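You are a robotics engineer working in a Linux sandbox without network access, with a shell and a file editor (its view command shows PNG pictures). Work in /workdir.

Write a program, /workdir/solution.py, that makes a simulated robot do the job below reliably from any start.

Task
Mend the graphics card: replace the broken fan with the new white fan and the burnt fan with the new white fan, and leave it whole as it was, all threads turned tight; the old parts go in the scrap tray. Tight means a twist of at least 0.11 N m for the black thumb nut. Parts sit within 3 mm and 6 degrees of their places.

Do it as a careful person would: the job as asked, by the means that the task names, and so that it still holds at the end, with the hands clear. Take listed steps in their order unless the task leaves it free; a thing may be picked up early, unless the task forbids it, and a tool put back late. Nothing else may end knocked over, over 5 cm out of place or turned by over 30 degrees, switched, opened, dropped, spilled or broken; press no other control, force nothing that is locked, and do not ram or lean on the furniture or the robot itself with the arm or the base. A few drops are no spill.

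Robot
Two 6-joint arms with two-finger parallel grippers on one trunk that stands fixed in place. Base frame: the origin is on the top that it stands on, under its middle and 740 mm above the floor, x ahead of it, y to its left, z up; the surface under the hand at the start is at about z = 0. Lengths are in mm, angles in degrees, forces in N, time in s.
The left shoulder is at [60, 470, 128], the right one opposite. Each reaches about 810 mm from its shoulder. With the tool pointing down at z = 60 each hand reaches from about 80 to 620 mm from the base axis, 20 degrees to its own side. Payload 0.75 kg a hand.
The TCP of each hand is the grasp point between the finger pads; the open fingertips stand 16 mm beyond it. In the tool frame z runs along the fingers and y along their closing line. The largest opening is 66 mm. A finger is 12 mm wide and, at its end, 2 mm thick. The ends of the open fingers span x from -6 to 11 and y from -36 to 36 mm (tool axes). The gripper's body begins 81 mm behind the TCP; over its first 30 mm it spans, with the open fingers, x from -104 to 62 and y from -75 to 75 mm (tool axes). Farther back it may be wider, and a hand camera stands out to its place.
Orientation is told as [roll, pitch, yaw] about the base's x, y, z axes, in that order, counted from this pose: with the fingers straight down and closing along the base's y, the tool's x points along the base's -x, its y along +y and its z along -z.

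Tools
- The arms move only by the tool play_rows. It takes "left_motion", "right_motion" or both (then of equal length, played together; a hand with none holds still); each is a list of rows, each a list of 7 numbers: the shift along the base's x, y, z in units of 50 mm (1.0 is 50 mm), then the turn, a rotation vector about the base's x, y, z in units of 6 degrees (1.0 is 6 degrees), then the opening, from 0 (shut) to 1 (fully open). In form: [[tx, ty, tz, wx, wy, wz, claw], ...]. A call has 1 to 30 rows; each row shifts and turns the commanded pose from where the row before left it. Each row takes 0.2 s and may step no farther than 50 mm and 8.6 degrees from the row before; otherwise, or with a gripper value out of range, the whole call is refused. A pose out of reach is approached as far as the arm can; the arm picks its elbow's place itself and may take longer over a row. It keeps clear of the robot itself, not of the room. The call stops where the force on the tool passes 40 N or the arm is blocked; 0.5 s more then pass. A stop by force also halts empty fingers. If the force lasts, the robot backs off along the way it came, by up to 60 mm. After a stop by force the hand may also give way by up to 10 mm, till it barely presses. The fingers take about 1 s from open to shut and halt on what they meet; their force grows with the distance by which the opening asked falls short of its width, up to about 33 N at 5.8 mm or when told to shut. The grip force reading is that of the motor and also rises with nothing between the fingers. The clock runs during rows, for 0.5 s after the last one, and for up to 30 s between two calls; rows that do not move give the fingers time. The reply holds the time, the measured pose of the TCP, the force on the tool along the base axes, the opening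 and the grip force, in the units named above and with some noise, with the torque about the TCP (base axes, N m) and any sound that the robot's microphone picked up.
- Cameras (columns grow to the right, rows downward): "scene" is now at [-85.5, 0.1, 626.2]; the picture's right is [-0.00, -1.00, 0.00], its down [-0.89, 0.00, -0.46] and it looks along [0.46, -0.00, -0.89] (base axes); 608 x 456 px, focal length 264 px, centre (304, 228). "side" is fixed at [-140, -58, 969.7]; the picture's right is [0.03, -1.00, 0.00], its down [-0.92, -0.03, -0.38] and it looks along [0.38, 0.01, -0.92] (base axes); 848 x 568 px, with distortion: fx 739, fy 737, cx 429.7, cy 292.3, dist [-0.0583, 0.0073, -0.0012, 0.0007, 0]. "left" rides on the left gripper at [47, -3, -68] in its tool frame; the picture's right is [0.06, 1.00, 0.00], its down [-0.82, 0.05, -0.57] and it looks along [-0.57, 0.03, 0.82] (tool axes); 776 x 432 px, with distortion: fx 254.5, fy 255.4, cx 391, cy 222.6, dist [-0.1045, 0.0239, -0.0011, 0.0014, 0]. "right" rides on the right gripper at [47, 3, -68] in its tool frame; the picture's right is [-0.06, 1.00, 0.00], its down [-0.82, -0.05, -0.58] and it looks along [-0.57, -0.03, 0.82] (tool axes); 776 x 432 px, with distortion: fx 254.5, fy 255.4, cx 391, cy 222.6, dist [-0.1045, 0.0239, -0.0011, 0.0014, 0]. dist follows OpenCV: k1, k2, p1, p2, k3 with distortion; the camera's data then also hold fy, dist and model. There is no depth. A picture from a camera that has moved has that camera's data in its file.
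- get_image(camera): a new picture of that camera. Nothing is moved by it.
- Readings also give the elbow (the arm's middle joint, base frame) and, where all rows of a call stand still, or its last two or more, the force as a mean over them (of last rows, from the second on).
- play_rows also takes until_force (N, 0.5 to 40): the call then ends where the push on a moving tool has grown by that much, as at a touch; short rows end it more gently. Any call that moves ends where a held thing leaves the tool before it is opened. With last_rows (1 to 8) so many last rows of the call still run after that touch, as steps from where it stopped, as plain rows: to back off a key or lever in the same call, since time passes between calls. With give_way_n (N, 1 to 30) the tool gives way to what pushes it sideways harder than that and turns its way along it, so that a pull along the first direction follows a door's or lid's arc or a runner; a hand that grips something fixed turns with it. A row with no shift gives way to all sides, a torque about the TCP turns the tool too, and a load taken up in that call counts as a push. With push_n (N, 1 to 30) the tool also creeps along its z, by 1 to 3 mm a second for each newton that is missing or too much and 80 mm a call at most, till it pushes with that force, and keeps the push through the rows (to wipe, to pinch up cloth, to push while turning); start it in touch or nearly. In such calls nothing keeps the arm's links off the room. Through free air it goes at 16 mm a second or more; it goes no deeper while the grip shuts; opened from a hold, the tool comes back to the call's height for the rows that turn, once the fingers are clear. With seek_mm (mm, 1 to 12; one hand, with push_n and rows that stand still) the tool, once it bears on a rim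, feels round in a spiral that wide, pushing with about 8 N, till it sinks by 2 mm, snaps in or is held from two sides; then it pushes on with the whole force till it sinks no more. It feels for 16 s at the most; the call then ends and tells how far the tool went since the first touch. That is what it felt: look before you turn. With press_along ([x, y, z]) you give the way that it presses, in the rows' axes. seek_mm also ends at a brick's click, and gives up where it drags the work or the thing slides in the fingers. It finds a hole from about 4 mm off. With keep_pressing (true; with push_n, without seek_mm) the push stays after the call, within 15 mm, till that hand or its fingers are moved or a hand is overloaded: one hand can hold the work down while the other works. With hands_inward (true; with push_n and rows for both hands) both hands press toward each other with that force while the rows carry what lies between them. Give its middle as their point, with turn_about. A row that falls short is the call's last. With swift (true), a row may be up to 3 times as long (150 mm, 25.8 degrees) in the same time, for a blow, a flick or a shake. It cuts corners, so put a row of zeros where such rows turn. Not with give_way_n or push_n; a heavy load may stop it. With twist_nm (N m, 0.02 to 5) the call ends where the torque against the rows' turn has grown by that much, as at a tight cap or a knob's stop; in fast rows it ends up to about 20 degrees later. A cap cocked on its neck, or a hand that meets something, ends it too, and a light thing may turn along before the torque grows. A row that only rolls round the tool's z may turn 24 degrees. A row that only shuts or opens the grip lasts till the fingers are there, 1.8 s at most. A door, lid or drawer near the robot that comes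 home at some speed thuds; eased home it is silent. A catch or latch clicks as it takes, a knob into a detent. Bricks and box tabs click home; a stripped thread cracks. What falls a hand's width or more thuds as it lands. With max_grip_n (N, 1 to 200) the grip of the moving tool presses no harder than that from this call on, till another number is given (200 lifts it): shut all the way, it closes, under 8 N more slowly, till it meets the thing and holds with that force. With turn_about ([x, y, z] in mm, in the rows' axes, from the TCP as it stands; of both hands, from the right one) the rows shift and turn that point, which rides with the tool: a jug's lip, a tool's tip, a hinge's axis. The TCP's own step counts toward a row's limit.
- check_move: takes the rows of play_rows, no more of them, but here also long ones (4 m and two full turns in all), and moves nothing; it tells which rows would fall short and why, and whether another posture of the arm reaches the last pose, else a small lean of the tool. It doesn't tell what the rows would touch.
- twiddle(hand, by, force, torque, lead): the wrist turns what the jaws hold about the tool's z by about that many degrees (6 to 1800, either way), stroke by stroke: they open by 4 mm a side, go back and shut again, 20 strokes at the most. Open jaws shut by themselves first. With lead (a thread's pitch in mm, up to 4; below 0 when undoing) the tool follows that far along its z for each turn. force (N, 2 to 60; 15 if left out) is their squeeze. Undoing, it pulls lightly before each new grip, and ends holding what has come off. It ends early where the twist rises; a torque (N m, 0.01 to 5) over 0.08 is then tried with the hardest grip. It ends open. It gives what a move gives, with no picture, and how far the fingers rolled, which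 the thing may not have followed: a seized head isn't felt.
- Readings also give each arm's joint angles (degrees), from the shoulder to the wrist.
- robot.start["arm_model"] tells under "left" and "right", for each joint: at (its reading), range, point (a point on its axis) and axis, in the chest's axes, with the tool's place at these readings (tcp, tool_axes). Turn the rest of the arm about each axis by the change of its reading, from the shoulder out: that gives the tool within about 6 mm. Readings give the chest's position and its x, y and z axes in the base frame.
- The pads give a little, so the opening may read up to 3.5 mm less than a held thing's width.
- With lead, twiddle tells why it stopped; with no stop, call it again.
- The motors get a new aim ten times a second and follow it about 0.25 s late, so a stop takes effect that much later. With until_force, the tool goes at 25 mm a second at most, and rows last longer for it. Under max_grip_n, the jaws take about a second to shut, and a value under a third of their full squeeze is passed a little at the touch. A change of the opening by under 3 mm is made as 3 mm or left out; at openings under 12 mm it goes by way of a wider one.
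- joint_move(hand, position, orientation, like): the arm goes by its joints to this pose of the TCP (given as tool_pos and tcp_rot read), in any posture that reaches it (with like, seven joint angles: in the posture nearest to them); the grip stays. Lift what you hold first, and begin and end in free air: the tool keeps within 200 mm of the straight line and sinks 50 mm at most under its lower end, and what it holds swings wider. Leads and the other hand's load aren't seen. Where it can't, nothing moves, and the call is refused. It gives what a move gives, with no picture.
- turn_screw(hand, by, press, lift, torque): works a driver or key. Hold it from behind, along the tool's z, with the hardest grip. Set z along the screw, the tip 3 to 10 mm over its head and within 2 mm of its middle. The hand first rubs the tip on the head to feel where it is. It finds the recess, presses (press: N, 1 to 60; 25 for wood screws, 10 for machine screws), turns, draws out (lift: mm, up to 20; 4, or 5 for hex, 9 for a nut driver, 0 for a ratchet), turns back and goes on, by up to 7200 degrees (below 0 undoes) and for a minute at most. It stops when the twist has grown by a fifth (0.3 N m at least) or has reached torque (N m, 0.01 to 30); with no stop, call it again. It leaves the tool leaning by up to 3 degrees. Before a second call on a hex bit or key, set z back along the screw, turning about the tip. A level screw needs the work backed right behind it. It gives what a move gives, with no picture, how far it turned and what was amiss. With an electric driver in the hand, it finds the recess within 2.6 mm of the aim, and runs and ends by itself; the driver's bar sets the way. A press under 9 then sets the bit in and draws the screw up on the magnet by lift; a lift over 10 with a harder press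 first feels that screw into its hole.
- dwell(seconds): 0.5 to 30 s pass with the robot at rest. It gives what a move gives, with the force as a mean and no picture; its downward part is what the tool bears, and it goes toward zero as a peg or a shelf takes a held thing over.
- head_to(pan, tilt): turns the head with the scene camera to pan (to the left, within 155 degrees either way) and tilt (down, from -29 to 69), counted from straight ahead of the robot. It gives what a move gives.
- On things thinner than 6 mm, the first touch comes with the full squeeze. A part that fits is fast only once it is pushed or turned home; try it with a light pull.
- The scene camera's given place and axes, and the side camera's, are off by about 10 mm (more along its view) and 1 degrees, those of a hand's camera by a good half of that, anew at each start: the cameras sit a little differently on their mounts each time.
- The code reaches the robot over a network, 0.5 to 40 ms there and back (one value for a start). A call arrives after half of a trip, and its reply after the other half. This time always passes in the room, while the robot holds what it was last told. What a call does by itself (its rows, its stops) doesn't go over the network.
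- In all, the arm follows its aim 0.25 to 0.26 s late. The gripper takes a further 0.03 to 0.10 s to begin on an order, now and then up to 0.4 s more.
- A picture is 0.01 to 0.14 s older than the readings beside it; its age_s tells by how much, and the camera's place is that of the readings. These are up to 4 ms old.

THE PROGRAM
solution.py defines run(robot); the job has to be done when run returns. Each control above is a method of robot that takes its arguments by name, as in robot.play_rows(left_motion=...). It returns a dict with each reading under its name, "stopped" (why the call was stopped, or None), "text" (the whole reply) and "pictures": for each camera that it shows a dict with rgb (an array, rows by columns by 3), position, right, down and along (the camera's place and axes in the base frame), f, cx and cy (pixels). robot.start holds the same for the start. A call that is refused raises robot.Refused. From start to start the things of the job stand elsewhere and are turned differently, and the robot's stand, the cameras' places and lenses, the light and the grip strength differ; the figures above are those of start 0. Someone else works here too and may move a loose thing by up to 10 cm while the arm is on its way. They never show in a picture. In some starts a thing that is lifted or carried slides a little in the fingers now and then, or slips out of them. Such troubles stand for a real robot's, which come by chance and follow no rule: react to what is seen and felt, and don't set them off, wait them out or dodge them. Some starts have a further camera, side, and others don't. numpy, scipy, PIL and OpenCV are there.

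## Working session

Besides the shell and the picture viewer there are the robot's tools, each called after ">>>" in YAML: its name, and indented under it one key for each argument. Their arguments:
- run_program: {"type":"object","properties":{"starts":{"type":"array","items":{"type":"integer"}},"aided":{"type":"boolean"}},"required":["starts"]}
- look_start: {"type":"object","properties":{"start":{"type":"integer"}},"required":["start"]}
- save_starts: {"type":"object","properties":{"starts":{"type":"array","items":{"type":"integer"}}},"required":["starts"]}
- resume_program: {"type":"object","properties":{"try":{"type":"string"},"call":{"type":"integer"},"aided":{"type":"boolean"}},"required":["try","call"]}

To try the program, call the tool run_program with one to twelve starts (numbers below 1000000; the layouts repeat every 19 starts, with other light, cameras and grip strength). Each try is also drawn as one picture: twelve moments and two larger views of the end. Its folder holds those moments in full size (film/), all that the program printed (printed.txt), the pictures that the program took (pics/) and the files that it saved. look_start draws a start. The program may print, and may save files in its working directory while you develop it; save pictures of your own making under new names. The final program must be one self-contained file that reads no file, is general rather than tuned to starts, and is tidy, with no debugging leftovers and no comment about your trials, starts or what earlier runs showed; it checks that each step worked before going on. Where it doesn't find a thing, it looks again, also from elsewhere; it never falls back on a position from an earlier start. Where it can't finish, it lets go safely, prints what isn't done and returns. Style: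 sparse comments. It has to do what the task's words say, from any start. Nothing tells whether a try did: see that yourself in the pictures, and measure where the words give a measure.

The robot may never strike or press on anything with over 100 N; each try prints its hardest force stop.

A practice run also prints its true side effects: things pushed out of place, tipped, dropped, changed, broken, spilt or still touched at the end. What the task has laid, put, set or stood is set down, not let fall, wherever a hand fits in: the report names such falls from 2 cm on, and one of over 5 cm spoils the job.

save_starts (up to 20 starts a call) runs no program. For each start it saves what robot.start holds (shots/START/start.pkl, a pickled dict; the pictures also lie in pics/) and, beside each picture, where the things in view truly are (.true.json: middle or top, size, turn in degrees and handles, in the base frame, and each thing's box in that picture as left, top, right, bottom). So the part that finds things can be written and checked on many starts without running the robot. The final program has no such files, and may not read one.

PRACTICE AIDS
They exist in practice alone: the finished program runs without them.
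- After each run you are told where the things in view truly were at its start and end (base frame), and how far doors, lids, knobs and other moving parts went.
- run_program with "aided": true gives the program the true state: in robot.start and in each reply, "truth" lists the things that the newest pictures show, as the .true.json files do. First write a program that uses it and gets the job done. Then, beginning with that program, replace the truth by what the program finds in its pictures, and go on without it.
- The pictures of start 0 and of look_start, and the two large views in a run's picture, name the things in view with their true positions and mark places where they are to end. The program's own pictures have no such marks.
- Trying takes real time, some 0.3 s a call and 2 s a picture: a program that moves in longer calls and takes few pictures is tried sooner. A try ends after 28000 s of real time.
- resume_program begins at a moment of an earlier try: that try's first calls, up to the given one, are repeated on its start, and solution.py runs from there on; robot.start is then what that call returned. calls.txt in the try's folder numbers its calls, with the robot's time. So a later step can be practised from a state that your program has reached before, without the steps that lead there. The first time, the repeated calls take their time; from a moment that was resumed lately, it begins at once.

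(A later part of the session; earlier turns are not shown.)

```bash
cd /workdir && cat src/d_arm.py
```

```text
# ---------------------------------------------------------------- the arms

def finger_edges(width):
    E = np.vstack([line([8.54, 2.16, 14], [15.74, 18, -22], [1, 0, .5], 1.6),
                   line([6.5, .04, 15.12], [.5, -.06, 14.9], [0, -.2, 1], .75),
                   line([-2.23, .15, 13], [-23.28, 6.02, -45], [-1, 0, 0], 2)])
    E[:, 1] += width / 2
    return np.vstack([E, E * np.tile([1, -1, 1], 3)])


def camera_mount(view, given, width):
    """The hand camera's true pose in the tool's frame, from the fingers in its picture."""
    E, light = finger_edges(width), view.rgb.max(2)
    soft = cv2.GaussianBlur(np.clip(light, 40, 100), (0, 0), 2)
    across = view.normals(inv(given), E)[1]
    shifts = np.array(list(itertools.product(range(-12, 13), range(-12, 13), range(-20, 21, 2))))
    uv = view.project(apply(inv(given), E[:, :3]) - shifts[:, None])
    best = shifts[(sample(soft, uv + 3 * across) - sample(soft, uv - 3 * across)).mean(1).argmax()]
    x, _, _, share = fit(view, lambda x: inv(given @ twist(x)), lambda *_: [(-light, E)],
                         np.diag([6, 6, 10, .75, .75, .75]) ** 2, (6, 3, 2, 2), np.r_[best, 0, 0, 0])
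    return given @ twist(x), share


def about_pads(x):
    return flat(0, 0, 10) @ twist(x) @ flat(0, 0, -10)


def polyline(points):
    return np.vstack([np.linspace(a, b, 8) for a, b in zip(points, points[1:])])


class Chain:
    """An arm's kinematics."""

    def __init__(self, start, hand):
        model, chest = start['arm_model'][hand], np.array(start['chest position'])
        self.zero = np.array(model['at'])[JOINTS]
        self.points = np.array(model['point'])[JOINTS] + chest
        self.axes = np.array(model['axis'])[JOINTS]
        self.axes /= np.linalg.norm(self.axes, axis=1)[:, None]
        self.tool = pose(Rotation.from_matrix(np.array(model['tool_axes']).T).as_matrix(), model['tcp'] + chest)

    def links(self, q):
        turns = [pose(R, p - R @ p) for p, R in zip(self.points, rot(self.axes * (q - self.zero)[:, None]))]
        return np.array(list(itertools.accumulate(turns, np.matmul)))

    def fk(self, q):
        return self.links(q)[-1] @ self.tool

    def jacobian(self, q, ahead=0.):
        links = self.links(q)
        axes = np.einsum('nij,nj->ni', links[:, :3, :3], self.axes)
        points = np.einsum('nij,nj->ni', links[:, :3, :3], self.points) + links[:, :3, 3]
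        point = apply(links[-1] @ self.tool, [0, 0, ahead])
        return np.vstack([np.radians(np.cross(axes, point - points)).T, axes.T])

    def ik(self, T, q):
        for _ in range(60):
            step = np.linalg.solve(self.jacobian(q), diff(T, self.fk(q)))
            q = q + step / max(1, abs(step).max() / 12)
            if abs(step).max() < 1e-3:
                return q
        raise Trouble('a pose is out of reach')


class Arm:
    """Moves one arm in true poses.

    The joints' offsets from their readings are estimated from the pictures, together with the pose of the
    thing looked at. Their sag and friction are learned as the arm moves, and the aim leads them by that much.
    """
    FRICTION = np.array([.36, .68, .35, .06, .06, .4])
    SCATTER = np.array([.1, .12, .18, .08, .08, .15])

    def __init__(self, robot, hand):
        self.robot, self.hand = robot, hand
        self.chain = Chain(robot.start, hand)
        self.shoulder = self.chain.points[1]
        self.read(robot.start)
        self.command, self.aim, self.opening = self.reading, self.q, 1.
        self.drag = np.c_[np.zeros(6), self.FRICTION]
        self.drag_P = np.array([np.diag(s) ** 2 for s in zip([.15, .4, .3, .1, .1, .15], [.1, .2, .1, 0, 0, .12])])
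        self.offsets, self.q_seen = np.zeros(6), self.q
        self.P = np.diag([1, 1.5, 1.5, 2.5, 2.5, 3] + [0] * 6) ** 2
        self.subject = self.held = self.hold = self.view = None
        self.in_step = False
        self.given_mount = self.mount = inv(self.reading) @ View(robot.start['pictures'][hand]).T
        self.clockwise = -np.sign(self.chain.jacobian(self.q)[5, 5])

    def read(self, reply):
        self.position, self.angles = reply[self.hand + '_tool_pos'], reply[self.hand + '_tcp_rot']
        self.joints = reply[self.hand + '_joint angles']
        self.reading = pose(Rotation.from_euler('xyz', self.angles, degrees=True).as_matrix() @ DOWN, self.position)
        self.q = self.chain.ik(self.reading, np.array(self.joints)[JOINTS])
        self.width = reply[self.hand + '_grip_width']
        self.torque = -np.dot(reply[self.hand + '_moment'], self.reading[:3, 2])
        self.r = reply  #dev

    def at(self):
        return self.chain.fk(self.q + self.offsets)

    # Reach

    def stretch(self, T):
        return np.linalg.norm(apply(T, [0, 0, -HAND]) - self.shoulder)

    def outward(self, T):
        way = (T[:3, 3] - self.shoulder) * [1, 1, 0]
        return way / np.linalg.norm(way)

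    def bearing(self, T):
        return np.degrees(np.arctan2(*self.outward(T)[1::-1]))

    def handy_yaw(self, T, period):
        """Of the frame's like turns, the one that twists the wrist least."""
        twisted = heading(T) - self.bearing(T)
        return wrap(twisted, period) - twisted

    def cramp(self, T):
        """How much too near the gripper's body comes to the arm's own foot or to the trunk."""
        x, y, _ = apply(inv(T), [[*self.shoulder[:2], T[2, 3] + 95], [0, 0, T[2, 3] + 95]]).T
        return max(0, *[100, 40] - np.hypot(np.maximum(abs(x + 21) - 83, 0), np.maximum(abs(y) - 75, 0)))

    def within_reach(self, T):
        axis = np.cross(self.outward(T), [0, 0, 1])
        leaned = (pose(rot(axis * angle) @ T[:3, :3], T[:3, 3]) for angle in range(60))
        return next((L for L in leaned if self.stretch(L) <= REACH + 4), T)

    # Commands

    def sync(self):
        """Makes the commanded pose known again, as it is not at first, after a stop or after falling short."""
        self.command, self.aim = self.reading, self.q
        self.read(self.robot.joint_move(hand=self.hand, position=self.position, orientation=self.angles, like=self.joints))
        self.in_step = True
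        self.drag_P[:, 0, 0] += .15 ** 2

    def play(self, aims, opening=None):
        self.opening = self.opening if opening is None else opening
        rows, start, here = [], self.q, self.at()
        for aim in aims:
            step = diff(self.chain.fk(aim), self.command)
            most = 8.2 if (aim - self.aim)[:5].any() else 23.6
            n = int(max(np.linalg.norm(step[:3]) / 48, np.linalg.norm(step[3:]) / most)) + 1
            rows += [(step / n / [50, 50, 50, 6, 6, 6]).tolist() + [float(self.opening)]] * n
            self.command, self.aim = self.chain.fk(aim), aim
        stopped = None
        while rows and not stopped:
            reply = self.robot.play_rows(**{self.hand + '_motion': rows[:30]})
            self.read(reply)
            rows, stopped = rows[30:], reply['stopped']
            dev_reply(self, reply)  #dev
        self.drag_P[:, 0, 0] += (.006 * abs(self.q - start)[:5].max()) ** 2
        if stopped:
            self.command, self.aim, self.in_step = self.reading, self.q, False
        if self.held and self.width < self.held.width - 5:
            lost, self.held = self.held, None
            lost.lose((self.at() if stopped else here) @ self.hold)
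            self.subject = None
            raise Trouble(f'the {lost.name} slipped out of the fingers')
        if stopped:
            raise Trouble(stopped)

    def lead(self, q, way=0):
        sag = self.chain.jacobian(q)[2] * [0, .11, .14, 0, 0, 0]
        return sag + self.drag[:, 0] + way * self.drag[:, 1]

    def learn(self, way, freed=False):
        miss = self.aim - self.q - self.lead(self.q, way)
        if not self.in_step or abs(miss).max() > 2:
            return
        for j in np.flatnonzero((abs(way) > .99) | WRIST & freed):
            h, P = np.array([1, way[j]]), self.drag_P[j]
            P[0, 0] += (.3 * self.SCATTER[j]) ** 2
            gain = P @ h / (h @ P @ h + self.SCATTER[j] ** 2)
            self.drag[j] += gain * miss[j]
            P -= np.outer(gain, h @ P)

    def grip(self, opening):
        self.play([self.aim], opening)

    def relax(self):
        self.play([self.q + self.lead(self.q)])

    def roll(self, by):
        self.play(np.linspace(self.aim, self.aim + [0, 0, 0, 0, 0, by * self.clockwise], int(abs(by) / 23.5) + 2)[1:])

    def roll_to(self, angle):
        self.roll(angle - self.aim[5] * self.clockwise)

    def move(self, *goals, step=35., opening=None):
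        """Straight lines through free air; the last joint takes its own way so that it stays in range."""
        q, aims, arm = self.q + self.offsets, [], np.array([1, 1, 1, 1, 1, 0])
        for goal in goals:
            end = self.chain.ik(goal, q)
            end[5] = np.clip(wrap(end[5]), -172, 172)
            start, spin = self.chain.fk(q * arm), np.array([q[5], end[5]])
            d = diff(self.chain.fk(end * arm), start)
            turn = d[3:] + [0, 0, self.clockwise * (spin[0] - spin[1])]
            n = int(max(np.linalg.norm(d[:3]) / step, np.linalg.norm(turn) / 7.5)) + 1
            for s in np.arange(1, n + 1) / n:
                p = self.chain.ik(pose(rot(d[3:] * s) @ start[:3, :3], start[:3, 3] + d[:3] * s), q * arm)
                p[5] += spin @ [1 - s, s]
                way, q = np.clip((p - q) / .05, -1, 1), p
                aims.append(q - self.offsets + self.lead(q - self.offsets, way))
        self.play(aims + aims[-1:], opening)
        if (abs(self.aim - self.q)[:5] > [2, 3, 3, 1, 1]).any():
            dev('   FELL SHORT', self.aim - self.q)  #dev
            self.sync()
        else:
            self.learn(way)

    def travel(self, T, opening=None):
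        here, goals = self.at(), [T]
        if apart(here, T) > 25 or np.linalg.norm(diff(here, T)[3:]) > 20:
            goals = [up(P, TRAVEL_Z - P[2, 3]) for P in (here, T) if P[2, 3] < TRAVEL_Z] + goals
        self.move(*map(self.within_reach, goals), opening=opening)

    # Fine moves

    def nudge(self, dq, rows=2, shake=False):
        """A small step of the joints; a shake of the last one frees the wrist, which then needs no lead."""
        sticky = ~(WRIST & shake)
        way = np.sign(dq) * (abs(dq) > [.01, .01, .01, .02, .02, .15]) * sticky
        half = self.drag[:, 1] / 2
        resting = np.clip(self.aim - self.q - self.lead(self.q), -half, half) * (way == 0) * sticky
        aims = self.q + self.lead(self.q + dq, way) + resting + np.outer(np.linspace(0, 1, rows) if rows > 2 else (1, 1), dq)
        aims[0, 5] += 1.5 * shake
        self.play(aims)
        return way

    def settle(self, T, side=.6, height=1., tilt=1., yaw=.5):
        """Brings the fingertips to the pose, leaving as many of the sticky joints alone as it can."""
        weights, tips = np.array([20, 20, 1 / height, 1 / tilt, 1 / tilt, 10]), flat(0, 0, TIP)
        for attempt in range(12):
            miss, J = diff(T @ tips, self.at() @ tips), self.chain.jacobian(self.q + self.offsets, TIP)
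            for large in ([], [1], [0], [2], [0, 1], [1, 2], [0, 2], [0, 1, 2]):
                used, dq = large + [3, 4, 5], np.zeros(6)
                dq[used] = np.linalg.lstsq(weights[:, None] * J[:, used], weights * miss, rcond=None)[0]
                left = miss - J @ dq
                if max(abs(left[2]) / height, np.hypot(*left[3:5]) / tilt) < 1 + (attempt / 7) ** 2 and np.hypot(*left[:2]) < .1:
                    break
            if not large and np.hypot(*miss[:2]) < side and abs(miss[5]) < yaw:
                break
            if abs(dq).max() > 4:
                self.move(T, step=15)
            else:
                q0 = self.q  #dev
                self.learn(self.nudge(dq, shake=True), freed=True)
                if VERBOSE: dev('      nudge', miss, dq, self.q - q0 - dq)  #dev
        dev('   settle', attempt, -diff(T @ tips, self.at() @ tips))  #dev
        if np.linalg.norm(diff(T @ tips, self.at() @ tips)[:3]) > 4:
            raise Trouble('the hand does not get to its place')

    def plumb(self, q):
        """Joint step that lowers the fingertips straight by 1 mm, with the shoulder and the wrist alone."""
        dq, used = np.zeros(6), [1, 3, 4, 5]
        dq[used] = np.linalg.solve(self.chain.jacobian(q, TIP)[np.ix_([0, 1, 2, 5], used)], [0, 0, -1, 0])
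        return dq

    def above(self, T, by):
        """The pose from which sinking by that much leads to T."""
        q = self.chain.ik(T, self.q)
        return self.chain.fk(q - by * self.plumb(q - by / 2 * self.plumb(q)))

    def sink(self, by):
        """Returns the share of the way that the hand went."""
        q, before = self.q + self.offsets, apply(self.at(), [0, 0, TIP])[2]
        self.nudge(by * self.plumb(q + by / 2 * self.plumb(q)), 2 + int(abs(by) / 3))
        return (before - apply(self.at(), [0, 0, TIP])[2]) / by

    def give(self):
        """The way down that one degree of the shoulder makes: a measure for light pushes."""
        return 1 / abs(self.plumb(self.q)[1])

    def touch_down(self, limit, share=.65):
        floor = self.at()[2, 3] - limit
        while self.sink(self.give()) > share:
            if self.at()[2, 3] < floor:
                raise Trouble('nothing bears the part')

    def lean(self, shift, press, turn=0.):
        """The wrist urges the fingertips sideways while the shoulder bears down."""
        J, dq = self.chain.jacobian(self.q + self.offsets, TIP), np.zeros(6)
        dq[1] = -press / J[2, 1]
        dq[3:] = np.linalg.solve(J[[0, 1, 5], 3:], [shift[0], shift[1], turn])
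        way = np.sign(dq) * [0, 1, 0, 1, 1, turn != 0] + [0, 0, .4 * np.sign(dq[1]), 0, 0, 0]
        self.play(np.linspace(self.aim, self.q + self.lead(self.q, way) + dq, 4)[1:])

    def lift(self, by):
        goal = self.at()[2, 3] + by
        for _ in range(5):
            if self.at()[2, 3] < goal - 3:
                self.sink(self.at()[2, 3] - goal)

    # Holding

    def grasp(self, thing, grip):
        """Shuts the fingers on a thing; grip is the pose meant for the tool in the thing's frame."""
        self.grip(0)
        self.subject = None
        if abs(self.width + 1.5 - thing.width) > 2.5:
            raise Trouble(f'the fingers did not close on the {thing.name}')
        self.held, self.hold = thing, twist(diff(inv(self.at()) @ thing.T @ grip) * [1, 0, 1, 0, 1, 0]) @ inv(grip)
        thing.seated, thing.fallen, thing.handled = False, False, True

    def release(self, room):
        self.relax()
        thing, self.held, self.subject = self.held, None, None
        thing.T = self.at() @ self.hold
        self.grip(min(1, (thing.width + room) / 66))

    def carried(self):
        return self.at() @ self.hold

    # Seeing

    def snap(self):
        picture = self.robot.get_image(camera=self.hand)['pictures'][self.hand]
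        dev_picture(self, picture)  #dev
        return View(picture)

    def picture(self, with_load=False):
        view, to_camera = self.snap(), inv(self.mount)
        rim = polyline(np.array([[-30, 8, -62], [-1.5, 0, 15], [8.4, 0, 15.2], [8.4, 1.8, 15.2], [18.5, 24, -36],
                                 [22, 45, -45], [20, 70, -60]]) + [0, self.width / 2, 0])
        for side in (1, -1):
            uv = view.project(apply(to_camera, rim * [1, side, 1]))
            far = uv[-1, 0] + side * 600
            view.hide(np.vstack([uv, [far, uv[-1, 1]], [far, 900], [uv[0, 0], 900]]))
        if self.held and not with_load:
            loop = polyline(np.array([[1, 1, 0], [1, -1, 0], [-1, -1, 0], [-1, 1, 0], [1, 1, 0]]))
            for z in (0, .5, 1):
                view.hide(view.project(apply(to_camera @ self.hold, (loop + [0, 0, z]) * self.held.size)))
        return view

    def calibrate(self):
        self.mount, share = camera_mount(self.snap(), self.given_mount, self.width)
        dev('   mount', self.hand, diff(inv(self.given_mount) @ self.mount), share)  #dev
        return share > .6

    def seen(self, T):
        return inv(self.at() @ self.mount) @ T

    def refine(self, thing, T, start):
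        """Fits the thing and the joints' offsets to the picture; returns merit, pose, offsets and covariance."""
        way = abs(self.q - self.q_seen)[:5].max()
        drift = np.r_[np.array([.06, .06, .06, .15, .15]) + .01 * way, .05 + .001 * way, .1, .1, 0, 0, 0, .02]
        x, P = np.r_[np.zeros(6), diff(inv(thing.T) @ T)], self.P + np.diag(drift ** 2)
        if thing is self.subject and np.hypot(*x[6:8]) < 8 and abs(x[11]) < 5:
            T = thing.T
        else:
            spread = thing.fallen_spread if thing.fallen else thing.spread
            T, x, P = level(T), np.zeros(12), linalg.block_diag(P[:6, :6], np.diag(spread) ** 2)
        x[6:8] += start

        def place(x):
            return inv(self.chain.fk(self.q + self.offsets + x[:6]) @ self.mount) @ T @ twist(x[6:])

        x, P, count, share = fit(self.view, place, thing.edges, P, thing.reaches, x)
        doubt = np.trace(np.linalg.inv(np.linalg.inv(P)[6:, 6:])[:2, :2]) ** .5
        FITS.append((count, round(float(share), 2), round(float(doubt), 1)))  #dev
        sound = count >= thing.least and share > thing.least_share and doubt < 2.5 + 6 * thing.fallen
        return count * share * sound, T @ twist(x[6:]), self.offsets + x[:6], P

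    def look(self, thing, span=40, allowed=lambda T: True):
        """Finds a thing near its last known place, at any height if it fell; corrects its pose and the joints' offsets."""
        self.view, places, limit = self.picture(), [thing.T], thing.turn_limit
        if thing.fallen and thing is not self.subject:
            places, span, limit = [flat(*thing.T[:2, 3], z, heading(thing.T)) for z in range(0, 76, 12)], span + 30, 90
        found = [(score, T @ D) for T in places
                 for score, D in match(self.view, self.seen(T), thing.near, span, thing.turns(limit), thing.step)]
        found = sorted((item for item in found if item[0] > .45 and allowed(item[1])), key=lambda item: -item[0])
        fits = [self.refine(thing, T, start) for _, T in found[:2 + len(places)] for start in thing.starts]
        fits = [result for result in fits if result[0] and allowed(result[1])]
        dev_look(self, thing, found, fits)  #dev
        if fits:
            _, thing.T, self.offsets, self.P = max(fits, key=lambda result: result[0])
            self.subject, self.q_seen = thing, self.q
        return bool(fits)

    def inspect(self):
        """Measures how the held thing sits in the fingers, where it may have slid or swung."""
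        thing, view = self.held, self.picture(with_load=True)

        def fit_from(hold, start):
            x, _, count, share = fit(view, lambda x: inv(self.mount) @ about_pads(x) @ hold, thing.edges,
                                     np.diag(thing.play) ** 2, thing.reaches_held, np.array(start, float))
            FITS.append((count * share - np.linalg.norm(x), count, round(share, 2), x))  #dev
            return (count * share - np.linalg.norm(x)) * (count >= thing.least_held and share > .6), about_pads(x) @ hold

        for swings in ([0], [-12, 12, -24, 24, -36, 36]):
            fits = [fit_from(about_pads([0, 0, 0, 0, swing, 0]) @ self.hold, [dx, 0, dz, 0, 0, 0])
                    for swing in swings for dx in (0, -3, 3) for dz in (0, 4)]
            merit, hold = max(fits, key=lambda result: result[0])
            dev('   inspect', thing.name, swings, *max(FITS, key=lambda f: f[0])[1:]); FITS.clear()  #dev
            if merit > 0:
                self.hold = hold
                return
```

```bash
cd /workdir && cat src/e_job.py | head -330
```

```text
# ---------------------------------------------------------------- the job

class Job:
    def __init__(self, robot):
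        self.robot = robot
        self.arms = [Arm(robot, 'left'), Arm(robot, 'right')]
        self.card, self.tray = Card(), Tray('scrap tray')
        self.old, self.new, self.spots = {}, {}, {}
        self.busy, self.card_from_head, self.failures = None, None, 0

    # Moving about

    def park(self, arm):
        arm.travel(down([300, np.sign(arm.shoulder[1]) * 440, 240]))

    def use(self, arm):
        if self.busy and self.busy is not arm:
            self.park(self.busy)
        self.busy = arm
        return arm

    def nearest(self, T):
        return min(self.arms, key=lambda arm: np.linalg.norm(T[:3, 3] - arm.shoulder))

    def home_of(self, part):
        return level(self.card.T) @ part.home

    def place_of(self, thing):
        return self.home_of(thing) if thing.seated else level(thing.T)

    def near_end(self, arm):
        return -np.sign(arm.outward(self.card.T) @ self.card.T[:3, 0])

    def free_side(self):
        return 1 if self.card.T[0, 3] < 200 else -1

    # Finding things

    def overview(self, turn=0):
        """A picture of the bench from the head, which looks from elsewhere at each turn."""
        self.use(None)
        if turn % 4 == 3 and 'side' in self.robot.start['pictures']:
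            return View(self.robot.get_image(camera='side')['pictures']['side'])
        self.robot.head_to(pan=(0, 20, -20, 0)[turn % 4], tilt=(63, 60, 60, 68)[turn % 4])
        picture = self.robot.get_image(camera='scene')['pictures']['scene']
        dev_picture(None, picture)  #dev
        return View(picture)

    def others(self, thing):
        return [other for other in (self.tray, *self.card.parts) if other is not thing and (other.seated or other.T is not None)]

    def lookalikes(self, thing):
        """Where things are known to be that could be taken for this one."""
        if thing is self.card:
            return []
        kinds = (Tray, Shroud) if isinstance(thing, (Tray, Shroud)) else type(thing)
        return [self.place_of(other) for other in self.others(thing) if isinstance(other, kinds)]

    def candidates(self, thing, view, camera, centre, span):
        """Places that look like the thing from afar, the likeliest first."""
        step = max(1.5, min(4, thing.size[1] / 10))
        found = match(view, inv(camera) @ centre, thing.far, span, thing.turns(50), step)
        dev('   candidates', thing.name, [(round(float(s), 2), (centre @ D)[:2, 3].round().tolist()) for s, D in found[:5]])  #dev
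        found = [(score - apart(D, np.eye(4)) / 1500, centre @ D) for score, D in found if score > thing.likeness]
        return [T for _, T in sorted(found, key=lambda item: -item[0])
                if -120 < T[0, 3] < 420 and not printed(view, inv(camera) @ T)
                and all(apart(T, other) > 1.6 * thing.size[1] for other in self.lookalikes(thing))]

    def search(self, arm, thing, centre, tried):
        """The next place to try for a thing that is not where it was; hand and head take turns to look."""
        turn = len(tried) - 1
        if turn % 2:
            view = self.overview(turn // 2)
            found = self.candidates(thing, view, view.T, centre, 130 + 70 * turn * thing.fallen)
        else:
            self.use(arm).travel(down([*centre[:2, 3], 250], arm.bearing(centre) + 15 * turn * arm.clockwise))
            found = self.candidates(thing, arm.picture(), arm.at() @ arm.mount, centre, 130)
        return next((T for T in found if all(apart(T, P) > 20 for P in tried)), centre)

    def sight(self, arm, thing, stand, opening=None, close=False):
        """Takes the hand to a stand, given in the thing's frame, till it sees the thing from there."""
        def unclaimed(T):
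            return all(np.linalg.norm((T - other)[:3, 3]) > 10 for other in self.lookalikes(thing))

        known, tried = level(thing.T), []
        for _ in range(10):
            self.use(arm).travel(up(level(thing.T) @ stand, 5 * len(tried)), opening)
            if arm.look(thing, 12 if close else 40, unclaimed):
                known = level(thing.T)
                if apart(arm.at(), known @ stand) < 15:
                    return
            elif close or len(tried) > 5:
                break
            else:
                tried.append(thing.T)
                thing.T, arm.subject = self.search(arm, thing, known, tried), None
        thing.T, arm.subject = known, None
        raise Trouble(f'the {thing.name} is not to be seen')

    def sight_card(self, arm, x, side=0., z=135.):
        """Looks at the card along its length, with the place x in the clear part of the picture."""
        yaw = arm.handy_yaw(self.card.T, 180)
        self.sight(arm, self.card, flat(x, side, 0, yaw) @ down([12, 0, z]), None if arm.held else 1)

    def sight_stud(self, arm, nut):
        for z in (150, 115):
            self.sight_card(arm, np.sign(nut.home[0, 3]) * 72, z=z)

    def sight_tray(self, arm):
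        """From short of the tray and beside it, so that its near end shows past the load."""
        over = level(self.tray.T) @ flat(0, 60 * -np.sign(self.tray.T[0, 1]), 0, arm.handy_yaw(self.tray.T, 180))
        back = 50 + .5 * max(0, arm.stretch(over @ down([0, 0, 150])) - REACH)
        self.sight(arm, self.tray, inv(level(self.tray.T)) @ over @ down([-back, 0, 150]))

    # Getting ready

    def wake(self, arm):
        arm.sync()
        arm.move(arm.within_reach(up(arm.at(), 20)), opening=1)
        self.park(arm)
        for yaw in (30, -30, 60):
            if arm.calibrate():
                return
            arm.roll(yaw)
        raise Trouble('the fingers are not to be seen')

    def survey(self):
        for turn in range(4):
            view = self.overview(turn)
            for thing in (self.card, self.tray):
                thing.T = next(iter(self.candidates(thing, view, view.T, flat(200, 0, 0, -90), 560)), None)
                if thing.T is None:
                    break
            else:
                self.card_from_head = self.card.T
                return
        raise Trouble('the card and the scrap tray are not to be seen')

    def study_card(self):
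        """Views from several places tell each arm's joint offsets; the hubs' colours tell the bad fans."""
        hubs = dict.fromkeys(self.card.fans, 0)
        for arm in sorted(self.arms, key=lambda arm: arm is self.nearest(self.home_of(self.card.nuts[0]))):
            for x, z in ((20, 200), (-30, 135), (90, 135), (50, 130)):
                self.sight_card(arm, x * self.near_end(arm), z=z)
            for fan in hubs:
                hubs[fan] += hub_colour(arm.view, arm.seen(self.home_of(fan)))
        burnt = min(hubs, key=lambda fan: hubs[fan].sum())
        broken = min(set(hubs) - {burnt}, key=lambda fan: blueness(hubs[fan]))
        dev('   hubs', list(hubs.values()), broken.home[0, 3], burnt.home[0, 3])  #dev
        self.old = {'broken': broken, 'burnt': burnt}
        for kind, fan in self.old.items():
            fan.name, fan.white = f'{kind} fan', False
            self.new[kind] = Fan('new fan', fan.home, seated=False)
        self.card.fans += self.new.values()

    def spot_for(self, part, arm):
        """A clear place on the bench within the arm's easy reach, kept for the part."""
        if part in self.spots:
            return self.spots[part]
        view, source = self.overview(), self.home_of(part)
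        x, y = np.meshgrid(np.arange(-120, 420, 4.), np.arange(-560, 560, 4.), indexing='ij')
        rgb, seen = view.read(inv(view.T) @ flat(*(self.card_from_head - self.card.T)[:2, 3]), x, y, 0)
        blue = blueness(cv2.GaussianBlur(rgb, (0, 0), .7))
        clear = seen & (blue > .4 * np.percentile(blue, 70))
        for thing, T in [(self.card, self.card.T), *self.spots.items()]:
            clear &= box(*np.moveaxis(apply(inv(T), np.stack([x, y, 0 * x], -1))[..., :2], -1, 0), *thing.size[:2]) > 0
        room = 4 * ndimage.distance_transform_edt(np.pad(clear, 1))[1:-1, 1:-1]
        reach = x - arm.shoulder[0] + 1j * (y - arm.shoulder[1])
        awkward = np.max([0 * x, 220 - abs(reach), abs(reach) - 470, 150 - np.hypot(x, y), x - self.card.T[0, 3]], 0)
        cost = awkward + np.hypot(x - source[0, 3], y - source[1, 3]) / 25
        options = []
        for yaw in range(-90, 90, 10):
            along = rot([0, 0, yaw])[:2, 0] * (part.size[0] - part.size[1]) / 4
            margin = np.min([ndimage.shift(room, s * along, order=1) for s in np.linspace(-1, 1, 7)], 0) - part.size[1]
            merit = np.minimum(margin, 45) - cost - abs(wrap(yaw - np.angle(reach, True), 180)) / 30
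            i = np.unravel_index(merit.argmax(), merit.shape)
            options.append((merit[i], margin[i], flat(x[i], y[i], 0, yaw)))
        _, margin, spot = max(options, key=lambda option: option[0])
        dev('   spot', part.name, arm.hand, round(margin), spot[:2, 3], round(heading(spot)))  #dev
        if margin < 10:
            raise Trouble(f'there is no room for the {part.name}')
        return self.spots.setdefault(part, spot)

    def arm_for(self, part):
        return self.nearest(self.home_of(part))

    def make_room(self):
        for part in (self.card.shroud, *self.card.nuts):
            self.spot_for(part, self.arm_for(part))

    # Picking up and setting down

    def turned_for(self, arm, part, grip, target):
        """The like turn of the target at which the fingers close across it, with the wrist least twisted."""
        yaw = round(heading(grip) / part.like_turn) * part.like_turn
        return target @ flat(0, 0, 0, arm.handy_yaw(target, 180 if part.period else 1) - yaw)

    def blocked(self, part, tool):
        """How many points of the open fingertips would come down on something else."""
        tips = apply(tool, [[x, y * (part.width + part.room + 6) / 2, TIP] for x in (-5, 3, 11) for y in (-1, 1)])

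        def inside(T, half_x, half_y, top):
            x, y, z = apply(inv(T), tips).T
            return (box(x, y, half_x, half_y) < 0) & (z < top)

        hit = inside(self.card.T, 145, 60, 10) | inside(self.card.T, 112, 27, SEAT_Z)
        for other in self.others(part):
            hollow = inside(self.tray.T, 76, 46, 28) & (other is self.tray)
            hit |= inside(self.place_of(other), *other.size) & ~hollow
        return hit.sum()

    def plan(self, part, target, arms, same_way):
        """The arm and the grip that suit both the part's place and its target."""
        source, options = self.place_of(part), []
        for arm, yaw in itertools.product(arms, range(0, 360, part.like_turn)):
            goal = self.turned_for(arm, part, part.grip(yaw), target)
            pitch = next((pitch for pitch in sorted(range(-40, 41), key=abs)
                          if all(arm.stretch(up(T @ part.grip(yaw, pitch), 12)) < REACH for T in (source, goal))), None)
            grip = part.grip(yaw, pitch or 0)
            cost = (500 if pitch is None else abs(pitch)) + abs(wrap(heading(source @ grip) - arm.bearing(source))) / 10
            cost += 3 * arm.cramp(source @ grip) + 100 * self.blocked(part, source @ grip)
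            options.append((cost + 50 * (same_way and not np.allclose(goal, target)), arm, grip))
        dev('   plan', [(round(c), a.hand, round(heading(g)), round(slant(g))) for c, a, g in sorted(options, key=lambda o: o[0])[:3]])  #dev
        return min(options, key=lambda option: option[0])[1:]

    def come_over(self, arm, part):
        if part.seated:
            return self.sight_card(arm, np.clip(part.home[0, 3], -72, 72) if self.card.covered else 0)
        yaw = arm.handy_yaw(part.T, part.period or 1)
        self.sight(arm, part, flat(0, 0, 0, yaw) @ down([10, 0, 115 + 20 * part.fallen]), 1)
        if part in self.card.nuts and apart(part.T, self.home_of(part)) < 5:
            part.seated, part.fallen = True, False
            raise Trouble('the thumb nut is on its stud')
        if part in self.new.values():
            turns = [part.T @ flat(0, 0, 0, angle) for angle in (0, 90, 180, -90)]
            part.T, arm.subject = min(turns, key=lambda T: abs(blade_phase(arm.view, arm.seen(T)))), None

    def close_in(self, arm, part, grip):
        """Brings the open fingers round a part."""
        hover, opening = part.size[2] - part.grip_z + 6, min(1, (part.width + part.room) / 66)
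        stand = up(grip, hover + 12)
        if part.seated:
            self.sight(arm, self.card, part.home @ stand, opening, close=True)
            part.T = self.home_of(part)
        else:
            self.sight(arm, part, stand, opening, close=True)
        goal = (part.T if slant(part.T) > 5 else level(part.T)) @ grip
        arm.settle(arm.above(goal, hover), side=1, height=2)
        if arm.sink(hover) < .6:
            raise Trouble(f'the fingers meet something beside the {part.name}')
        arm.settle(goal)

    def draw_clear(self, arm, shroud, grip):
        """Shut fingers in its middle hole draw the shroud away from what it lies against."""
        side = min((-1, 1), key=lambda side: self.blocked(shroud, shroud.T @ flat(0, 20 * side) @ grip))
        inside = up(level(shroud.T) @ grip, 2)
        arm.travel(up(inside, 25), opening=0)
        arm.settle(inside, side=3, height=1.5, tilt=3, yaw=5)
        arm.move(flat(*42 * side * level(shroud.T)[:3, 1]) @ inside, step=8)
        shroud.lose(shroud.T @ flat(0, 20 * side))
        arm.subject = None
        arm.lift(30)

    def fetch(self, part, target, arms, same_way=False):
        """Picks a part up unless it is held already; returns the arm that holds it."""
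        for arm in self.arms:
            if arm.held is part:
                return self.use(arm)
        arm, _ = self.plan(part, target, arms, False)
        self.come_over(arm, part)
        _, grip = self.plan(part, target, [arm], same_way)
        if part is self.card.shroud and not part.seated and self.blocked(part, part.T @ grip):
            self.draw_clear(arm, part, grip)
            self.come_over(arm, part)
        self.close_in(arm, part, grip)
        arm.grasp(part, grip)
        arm.lift(20)
        return arm

    def put(self, arm, target):
        part = arm.held
        T = self.turned_for(arm, part, inv(arm.hold), target)
        self.use(arm).travel(up(T @ inv(arm.hold), 50))
        arm.inspect()
        arm.move(arm.above(arm.within_reach(T @ inv(arm.hold)), 10), step=12)
        arm.touch_down(25)
        dev('   put', part.name, diff(arm.carried(), T))  #dev
        if arm.carried()[2, 3] > T[2, 3] + 7:
            self.spots.pop(part, None)
            raise Trouble(f'something lies under the {part.name}')
        arm.release(part.room - 4)
        part.T = flat(*part.T[:2, 3], T[2, 3], heading(part.T))
        arm.lift(20)

    def set_aside(self, arm):
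        self.put(arm, self.spot_for(arm.held, arm))

    def height_over(self, arm, T):
        miss = diff(inv(T) @ arm.carried())
        dev('   over', miss)  #dev
        return miss[2]

    # The nuts

    def on_nut(self, arm, nut):
        return down(apply(self.home_of(nut), [0, 0, 12.5 + TIP]), heading(arm.at()))

    def reach_nut(self, arm, nut, angle):
        self.sight_stud(arm, nut)
        arm.move(up(self.on_nut(arm, nut), 20), opening=.45)
        arm.roll_to(angle)
        arm.settle(arm.above(self.on_nut(arm, nut), 12), side=1, height=2)
        arm.sink(12)

    def follow_nut(self, arm, nut):
        """The shut fingers are centred on the nut, which tells where its stud is."""
        across = level(arm.at())[:3, 1]
        miss = (apply(arm.at(), [0, 0, TIP - 3]) - self.home_of(nut)[:3, 3]) @ across
        dev('   follow', round(miss, 2))  #dev
        self.card.T, arm.subject = flat(*.7 * miss * across) @ self.card.T, None

    def pinch_nut(self, arm, nut, angle):
        if not arm.opening:
            self.follow_nut(arm, nut)
            arm.relax()
            arm.grip(.45)
        arm.roll_to(angle)
        arm.settle(self.on_nut(arm, nut))
        arm.grip(0)
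        if arm.width < 10:
```

```bash
cd /workdir && cat src/e_job.py | tail -n +331; cat src/y_dev.py
```

```text
            nut.lose(self.home_of(nut))
        if abs(arm.width + 1.5 - nut.width) > 2.5:
            raise Trouble('the fingers did not close on the thumb nut')
        self.follow_nut(arm, nut)

    def comes_off(self, arm):
        """Light pulls, for as long as the nut gives."""
        low = arm.at()[2, 3]
        while arm.sink(-5.5) > .12:
            if arm.at()[2, 3] > low + 4.5:
                return True
        dev('   held fast', round(arm.at()[2, 3] - low, 2))  #dev
        if arm.at()[2, 3] > low + 1:
            arm.touch_down(8)
        arm.relax()
        return False

    def unscrew(self, arm, nut):
        self.reach_nut(arm, nut, 150)
        for _ in range(14):
            self.pinch_nut(arm, nut, 150)
            hold = inv(arm.at()) @ up(self.home_of(nut), THREAD_Z - NUT_Z - .4)
            if nut.turned > 1200:
                arm.sink(-1)
            arm.roll(-300)
            nut.turned += 300
            if nut.turned > 1500 and self.comes_off(arm):
                arm.held, arm.hold, nut.seated = nut, pose(DOWN, hold[:3, 3] * [1, 0, 1]), False
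                nut.T = arm.carried()
                dev('   off after', nut.turned)  #dev
                return arm.lift(15)
        raise Trouble('the thumb nut does not come off')

    def take_off_nut(self, nut):
        arm = self.arm_for(nut)
        if nut.seated:
            self.unscrew(arm, nut)
        if arm.held or nut.fallen:
            self.set_aside(self.fetch(nut, self.spot_for(nut, arm), [arm]))

    def start_nut(self, arm, nut):
        """Sets the nut on its stud, feeling for it in a spiral, and gives it its first turn."""
        nut.turned = 0
        self.sight_stud(arm, nut)
        start = flat(*apply(self.home_of(nut), [0, 0, THREAD_Z - NUT_Z]), heading(arm.carried()))
        arm.move(up(start @ inv(arm.hold), 14))
        arm.inspect()
        if slant(arm.hold) > 4:
            self.set_aside(arm)
            raise Trouble('the thumb nut sat askew in the fingers')
        for k in range(9):
            arm.settle(arm.above(spiral(k, .65) @ start @ inv(arm.hold), 6.5), side=.5, yaw=2)
            self.height_over(arm, start)  #dev
            arm.touch_down(14)
            if self.height_over(arm, start) < 1.8:
                self.card.T = flat(*.6 * (arm.carried() - start)[:2, 3]) @ self.card.T
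                arm.roll_to(160)
                if not self.comes_off(arm):
                    arm.held, nut.seated, nut.turned = None, True, 150
                    return
            arm.lift(8)
        raise Trouble('the thumb nut does not take the thread')

    def tighten(self, arm, nut):
        """Whole strokes at first, then short steps with the twist read after each; the wrist's friction is taken off."""
        twists, firm = [], 0
        for _ in range(12):
            self.pinch_nut(arm, nut, -150)
            stroke, extra = 0, .1 * firm
            while stroke < 285:
                by = 300 if nut.turned < 1400 else 4 if extra > .08 else 10 if nut.turned > 2000 else 20
                arm.roll(by)
                stroke, nut.turned = stroke + by, nut.turned + by
                twists.append(arm.torque)
                extra = arm.torque - min(np.median(twists), .14)
                firm = firm + 1 if extra > .12 else 0
                if extra > .07: dev('   twist', nut.turned, round(extra, 2), round(np.median(twists), 2))  #dev
                if firm > 4 or firm > 1 and extra > .2:
                    return
        raise Trouble('the thumb nut does not get tight')

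    def put_on_nut(self, nut):
        arm = self.arm_for(nut)
        if nut.seated:
            self.reach_nut(arm, nut, -150)
        else:
            self.start_nut(self.fetch(nut, self.home_of(nut), [arm]), nut)
        self.tighten(arm, nut)
        arm.relax()
        arm.grip(.45)
        arm.lift(20)

    # The shroud

    def take_off_shroud(self):
        shroud = self.card.shroud
        arm = self.arm_for(shroud)
        if shroud.seated or shroud.fallen or arm.held:
            self.set_aside(self.fetch(shroud, self.spot_for(shroud, arm), [arm]))

    def push_shroud_home(self, arm, seat):
        """On the studs it may bind, and is wiggled; on top of them it wanders off sideways."""
        for x, y, turn in ((2, 0, 0), (-2, 0, 0), (0, 2, 0), (0, -2, 0), (0, 0, .6), (0, 0, -.6)):
            arm.touch_down(25, share=.2)
            if self.height_over(arm, seat) < 2 or apart(arm.carried(), seat) > 2.2:
                break
            arm.lean(seat[:3, :2] @ [x, y], 3, turn)
        arm.inspect()
        return self.height_over(arm, seat) < 3.5

    def ease_shroud_on(self, arm, seat):
        arm.move(up(seat @ inv(arm.hold), 32))
        for k in range(4):
            arm.inspect()
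            arm.settle(arm.above(spiral(k, .6) @ seat @ inv(arm.hold), 21), tilt=.6, yaw=.2)
            self.height_over(arm, seat)  #dev
            arm.sink(7)
            self.height_over(arm, seat)  #dev
            if self.push_shroud_home(arm, seat):
                return
            arm.relax()
            arm.lift(28 - self.height_over(arm, seat))
        raise Trouble('the shroud does not go over the studs')

    def put_on_shroud(self):
        shroud = self.card.shroud
        arm = self.fetch(shroud, self.home_of(shroud), [self.arm_for(shroud)], same_way=True)
        for x in (-40, 40, 0):
            self.sight_card(arm, x, 100 * self.free_side(), 110)
        self.ease_shroud_on(arm, self.turned_for(arm, shroud, inv(arm.hold), self.home_of(shroud)))
        arm.release(8)
        shroud.seated = True
        arm.lift(20)

    # The fans

    def scrap_fan(self, kind):
        fan = self.old[kind]
        slot = flat(38 * np.sign(sum(fan.home[0, 3] - other.home[0, 3] for other in self.old.values())), 0, 4)
        arm = self.fetch(fan, level(self.tray.T) @ slot, self.arms)
        self.sight_tray(arm)
        self.put(arm, level(self.tray.T) @ slot)
        self.sight_tray(arm)
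        x, y, _ = apply(inv(self.tray.T), fan.T[:3, 3])
        dev('   in tray', round(x, 1), round(y, 1))  #dev
        if box(x, y, 60, 30) > 0:
            fan.lose(fan.T)
            raise Trouble(f'the {fan.name} is not in the scrap tray')

    def find_spare(self, fan):
        """Of the spares, the one that lies farthest from the card."""
        left = sum(not spare.handled for spare in self.new.values())
        for turn in range(4):
            view = self.overview(self.failures + turn)
            found = self.candidates(fan, view, view.T, flat(220, 0, 4, -90), 600)
            found = [T for T in found if box(*apply(inv(self.card.T), T[:3, 3])[:2], *self.card.size[:2]) > 15]
            if found:
                return max(found[:left], key=lambda T: apart(T, self.card.T))
        raise Trouble('no new fan is to be seen')

    def ease_fan_in(self, arm, seat):
        """One corner goes into its bracket first and guides the rest."""
        corner = np.sign(arm.outward(seat) @ seat[:3, :2])
        tilted = seat @ twist([*-corner, 7.5, -2 * corner[1], 2 * corner[0], 0])
        arm.travel(up(tilted @ inv(arm.hold), 15))
        arm.inspect()
        arm.settle(tilted @ inv(arm.hold), height=1.2, tilt=.6, yaw=.3)
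        arm.sink(self.height_over(arm, seat) - 2.5)
        way = seat[:3, :2] @ corner
        arm.lean(3 * way, 2.5)
        for turn in (0, 0, 1, -1):
            arm.lean(1.5 * way, 4, turn)
            if self.height_over(arm, seat) < 2.4:
                return
        if self.height_over(arm, seat) > 4.2:
            arm.relax()
            arm.lift(12)
            raise Trouble('the fan does not go into its seat')

    def check_fan(self, arm, fan):
        x = fan.home[0, 3]
        self.sight_card(arm, x if x * self.near_end(arm) > 0 else x / 3, z=125)
        fan.T = seat = self.home_of(fan)
        seen = arm.look(fan, 12)
        miss = diff(inv(seat) @ fan.T)
        dev('   fan miss', seen, miss)  #dev
        if not seen or np.hypot(*miss[:2]) > 2 or miss[2] > 2.5 or np.linalg.norm(miss[3:]) > 3:
            raise Trouble('the new fan does not lie in its seat')
        fan.home = fan.home @ twist(np.clip(miss, -.5, .5) * [1, 1, 0, 0, 0, 1])

    def fit_fan(self, kind):
        fan = self.new[kind]
        if not fan.handled:
            fan.T = self.find_spare(fan)
        arm = self.fetch(fan, self.home_of(fan), self.arms, same_way=True)
        self.sight_card(arm, -fan.home[0, 3] / 4, 70 * self.free_side(), 135)
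        self.sight_card(arm, 0, 62 * self.free_side(), 110)
        self.ease_fan_in(arm, self.turned_for(arm, fan, inv(arm.hold), self.home_of(fan)))
        arm.release(12)
        fan.fallen = True
        arm.lift(20)
        self.check_fan(arm, fan)
        fan.seated, fan.fallen = True, False

    # The whole job

    def back_off(self, arm, regrip):
        if not arm.held and arm.opening < .1:
            arm.grip(min(1, (arm.width + 14) / 66))
        arm.move(arm.within_reach(up(arm.at(), max(TRAVEL_Z - arm.at()[2, 3], 5))), step=10)
        if not arm.in_step:
            arm.sync()
        if arm.held and regrip:
            self.set_aside(arm)

    def attempt(self, step, *args):
        """Tries a step till it works; after every other failure a held part is set down for a new grip."""
        troubles = Trouble, self.robot.Refused, np.linalg.LinAlgError
        for self.failures in range(8):
            try:
                dev('STEP', step.__name__, *[getattr(a, 'name', a) for a in args if not isinstance(a, Arm)], 't', max(a.r['time_s'] for a in self.arms))  #dev
                dev_state(self, step.__name__, args)  #dev
                step(*args)
                return True
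            except troubles as trouble:
                print(f'{step.__name__}: {trouble}')
            if self.busy:
                with contextlib.suppress(*troubles):
                    self.back_off(self.busy, regrip=self.failures % 2 == 1)
        return False

    def leave(self):
        for arm in self.arms:
            if arm.held:
                self.set_aside(arm)
        self.use(None)

    def steps(self):
        nuts = list(zip(('first', 'second'), self.card.nuts))
        yield from ((f'get the {arm.hand} arm ready', self.wake, arm) for arm in self.arms)
        yield 'find the card and the scrap tray', self.survey
        yield 'find the bad fans', self.study_card
        yield 'find room for the parts', self.make_room
        yield from ((f'take off the {which} thumb nut', self.take_off_nut, nut) for which, nut in nuts)
        yield 'take off the shroud', self.take_off_shroud
        for kind in ('broken', 'burnt'):
            yield f'put the {kind} fan in the scrap tray', self.scrap_fan, kind
            yield f'fit a new fan for the {kind} one', self.fit_fan, kind
        yield 'put the shroud back', self.put_on_shroud
        yield from ((f'screw the {which} thumb nut tight', self.put_on_nut, nut) for which, nut in nuts)

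    def mend(self):
        steps = list(self.steps())
        steps = dev_skip(self, steps)  #dev
        while steps and self.attempt(*steps[0][1:]):
            steps.pop(0)
        self.attempt(self.leave)
        print('Not done: ' + '; '.join(step[0] for step in steps) if steps else 'The graphics card is mended.')


def run(robot):
    Job(robot).mend()


import pickle, traceback, time
np.set_printoptions(precision=2, suppress=True, linewidth=200)
LOG, STATES, COUNT, LAST = [], [], [0], {}
VERBOSE = False
import builtins
OUT = open('dev.txt', 'w')
def dev(*a): builtins.print(*a, file=OUT, flush=True)
def print(*a): builtins.print(*a); dev('PRINT', *a)
def truth_of(r):
    t = r.get('truth'); t = t['things'] if isinstance(t, dict) else t
    return t or []
def dev_reply(arm, r):
    extra = [l for l in r['text'].split('\n') if not l.startswith(('left', 'right', 'chest', 'head', 'time_s', 'stops so far'))]
    if extra: dev('   TEXT', r['time_s'], ' | '.join(extra)[:300])
    f = np.linalg.norm(r[arm.hand + '_ft_force'])
    if f > 22: dev('   FORCE', r['time_s'], r[arm.hand + '_ft_force'])
    LAST['truth'] = truth_of(r)
def dev_picture(arm, picture):
    e = dict(call=COUNT[0], pic=dict(picture), truth=LAST.get('truth'))
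    if arm: e.update(h=arm.hand, q=arm.q.copy(), w=arm.width, M=arm.mount, at=arm.at(), held=arm.held and arm.held.name, hold=arm.hold, off=arm.offsets.copy())
    LOG.append(e)
FITS = []
def dev_look(arm, thing, found, fits):
    info = sorted(FITS, key=lambda f: -f[0] * f[1])[:2]; FITS.clear()
    head = ('   look #%d %s %s' % (len(LOG) - 1, arm.hand, thing.name), [(round(float(s), 2), diff(inv(thing.T) @ T)[[0, 1, 2, 5]].round(0).tolist()) for s, T in found[:2]], info)
    if not fits: return dev('   NOT SEEN', *head)
    _, T, off, _ = max(fits, key=lambda r: r[0])
    LOG[-1].update(thing=thing.name, T=T, at=arm.chain.fk(arm.q + off))
    dev(*head, 'off', off.round(1), 'T', np.r_[T[:3, 3], heading(T), slant(T)].round(1))
class Counting:
    def __init__(s, robot): s._r = robot; s.start = robot.start; s.Refused = robot.Refused
    def __getattr__(s, k):
        f = getattr(s._r, k)
        def g(**kw):
            r = f(**kw); COUNT[0] += 1; return r
        return g
class P_(pickle.Pickler):
    def persistent_id(s, o):
        if isinstance(o, Counting): return 'robot'
        if isinstance(o, View): return 'view'
        if isinstance(o, type) and o.__name__ in ('Job', 'Arm', 'Chain', 'Card', 'Shroud', 'Fan', 'Nut', 'Tray'): return o.__name__
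def dev_state(job, name, args):
    import io
    for a in job.arms: a.r = {k: v for k, v in a.r.items() if k != 'pictures'}
    b = io.BytesIO(); P_(b).dump((job, name, args)); STATES.append((COUNT[0], name, b.getvalue())); dev('   call', COUNT[0])
def dev_load(robot, run_name, call):
    import io, glob
    class U(pickle.Unpickler):
        def persistent_load(s, k): return robot if k == 'robot' else None if k == 'view' else globals()[k]
    d = glob.glob('/workdir/runs/%s*' % run_name)[0]
    blob = [b for c, n, b in pickle.load(open(d + '/states.pkl', 'rb')) if c == call][-1]
    COUNT[0] = call
    job, name, args = U(io.BytesIO(blob)).load()
    return job, name, args
_run = run
def run(robot):
    robot = Counting(robot)
    try:
        if 'main' in globals(): main(robot)
        else: _run(robot)
    except Exception: print(traceback.format_exc())
    finally:
        for e in LOG: e['pic']['rgb'] = cv2.imencode('.png', np.asarray(e['pic']['rgb']))[1]
        pickle.dump(LOG, open('log.pkl', 'wb')); pickle.dump(STATES, open('states.pkl', 'wb'))
SKIP = []
def dev_skip(job, steps):
    if not SKIP: return steps
    name, args = SKIP
    return steps[[(s[1].__name__, s[2:]) for s in steps].index((name, tuple(args))):]
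def dev_resume(robot, run_name, call):
    job, name, args = dev_load(robot, run_name, call)
    SKIP[:] = name, args
    return job
```

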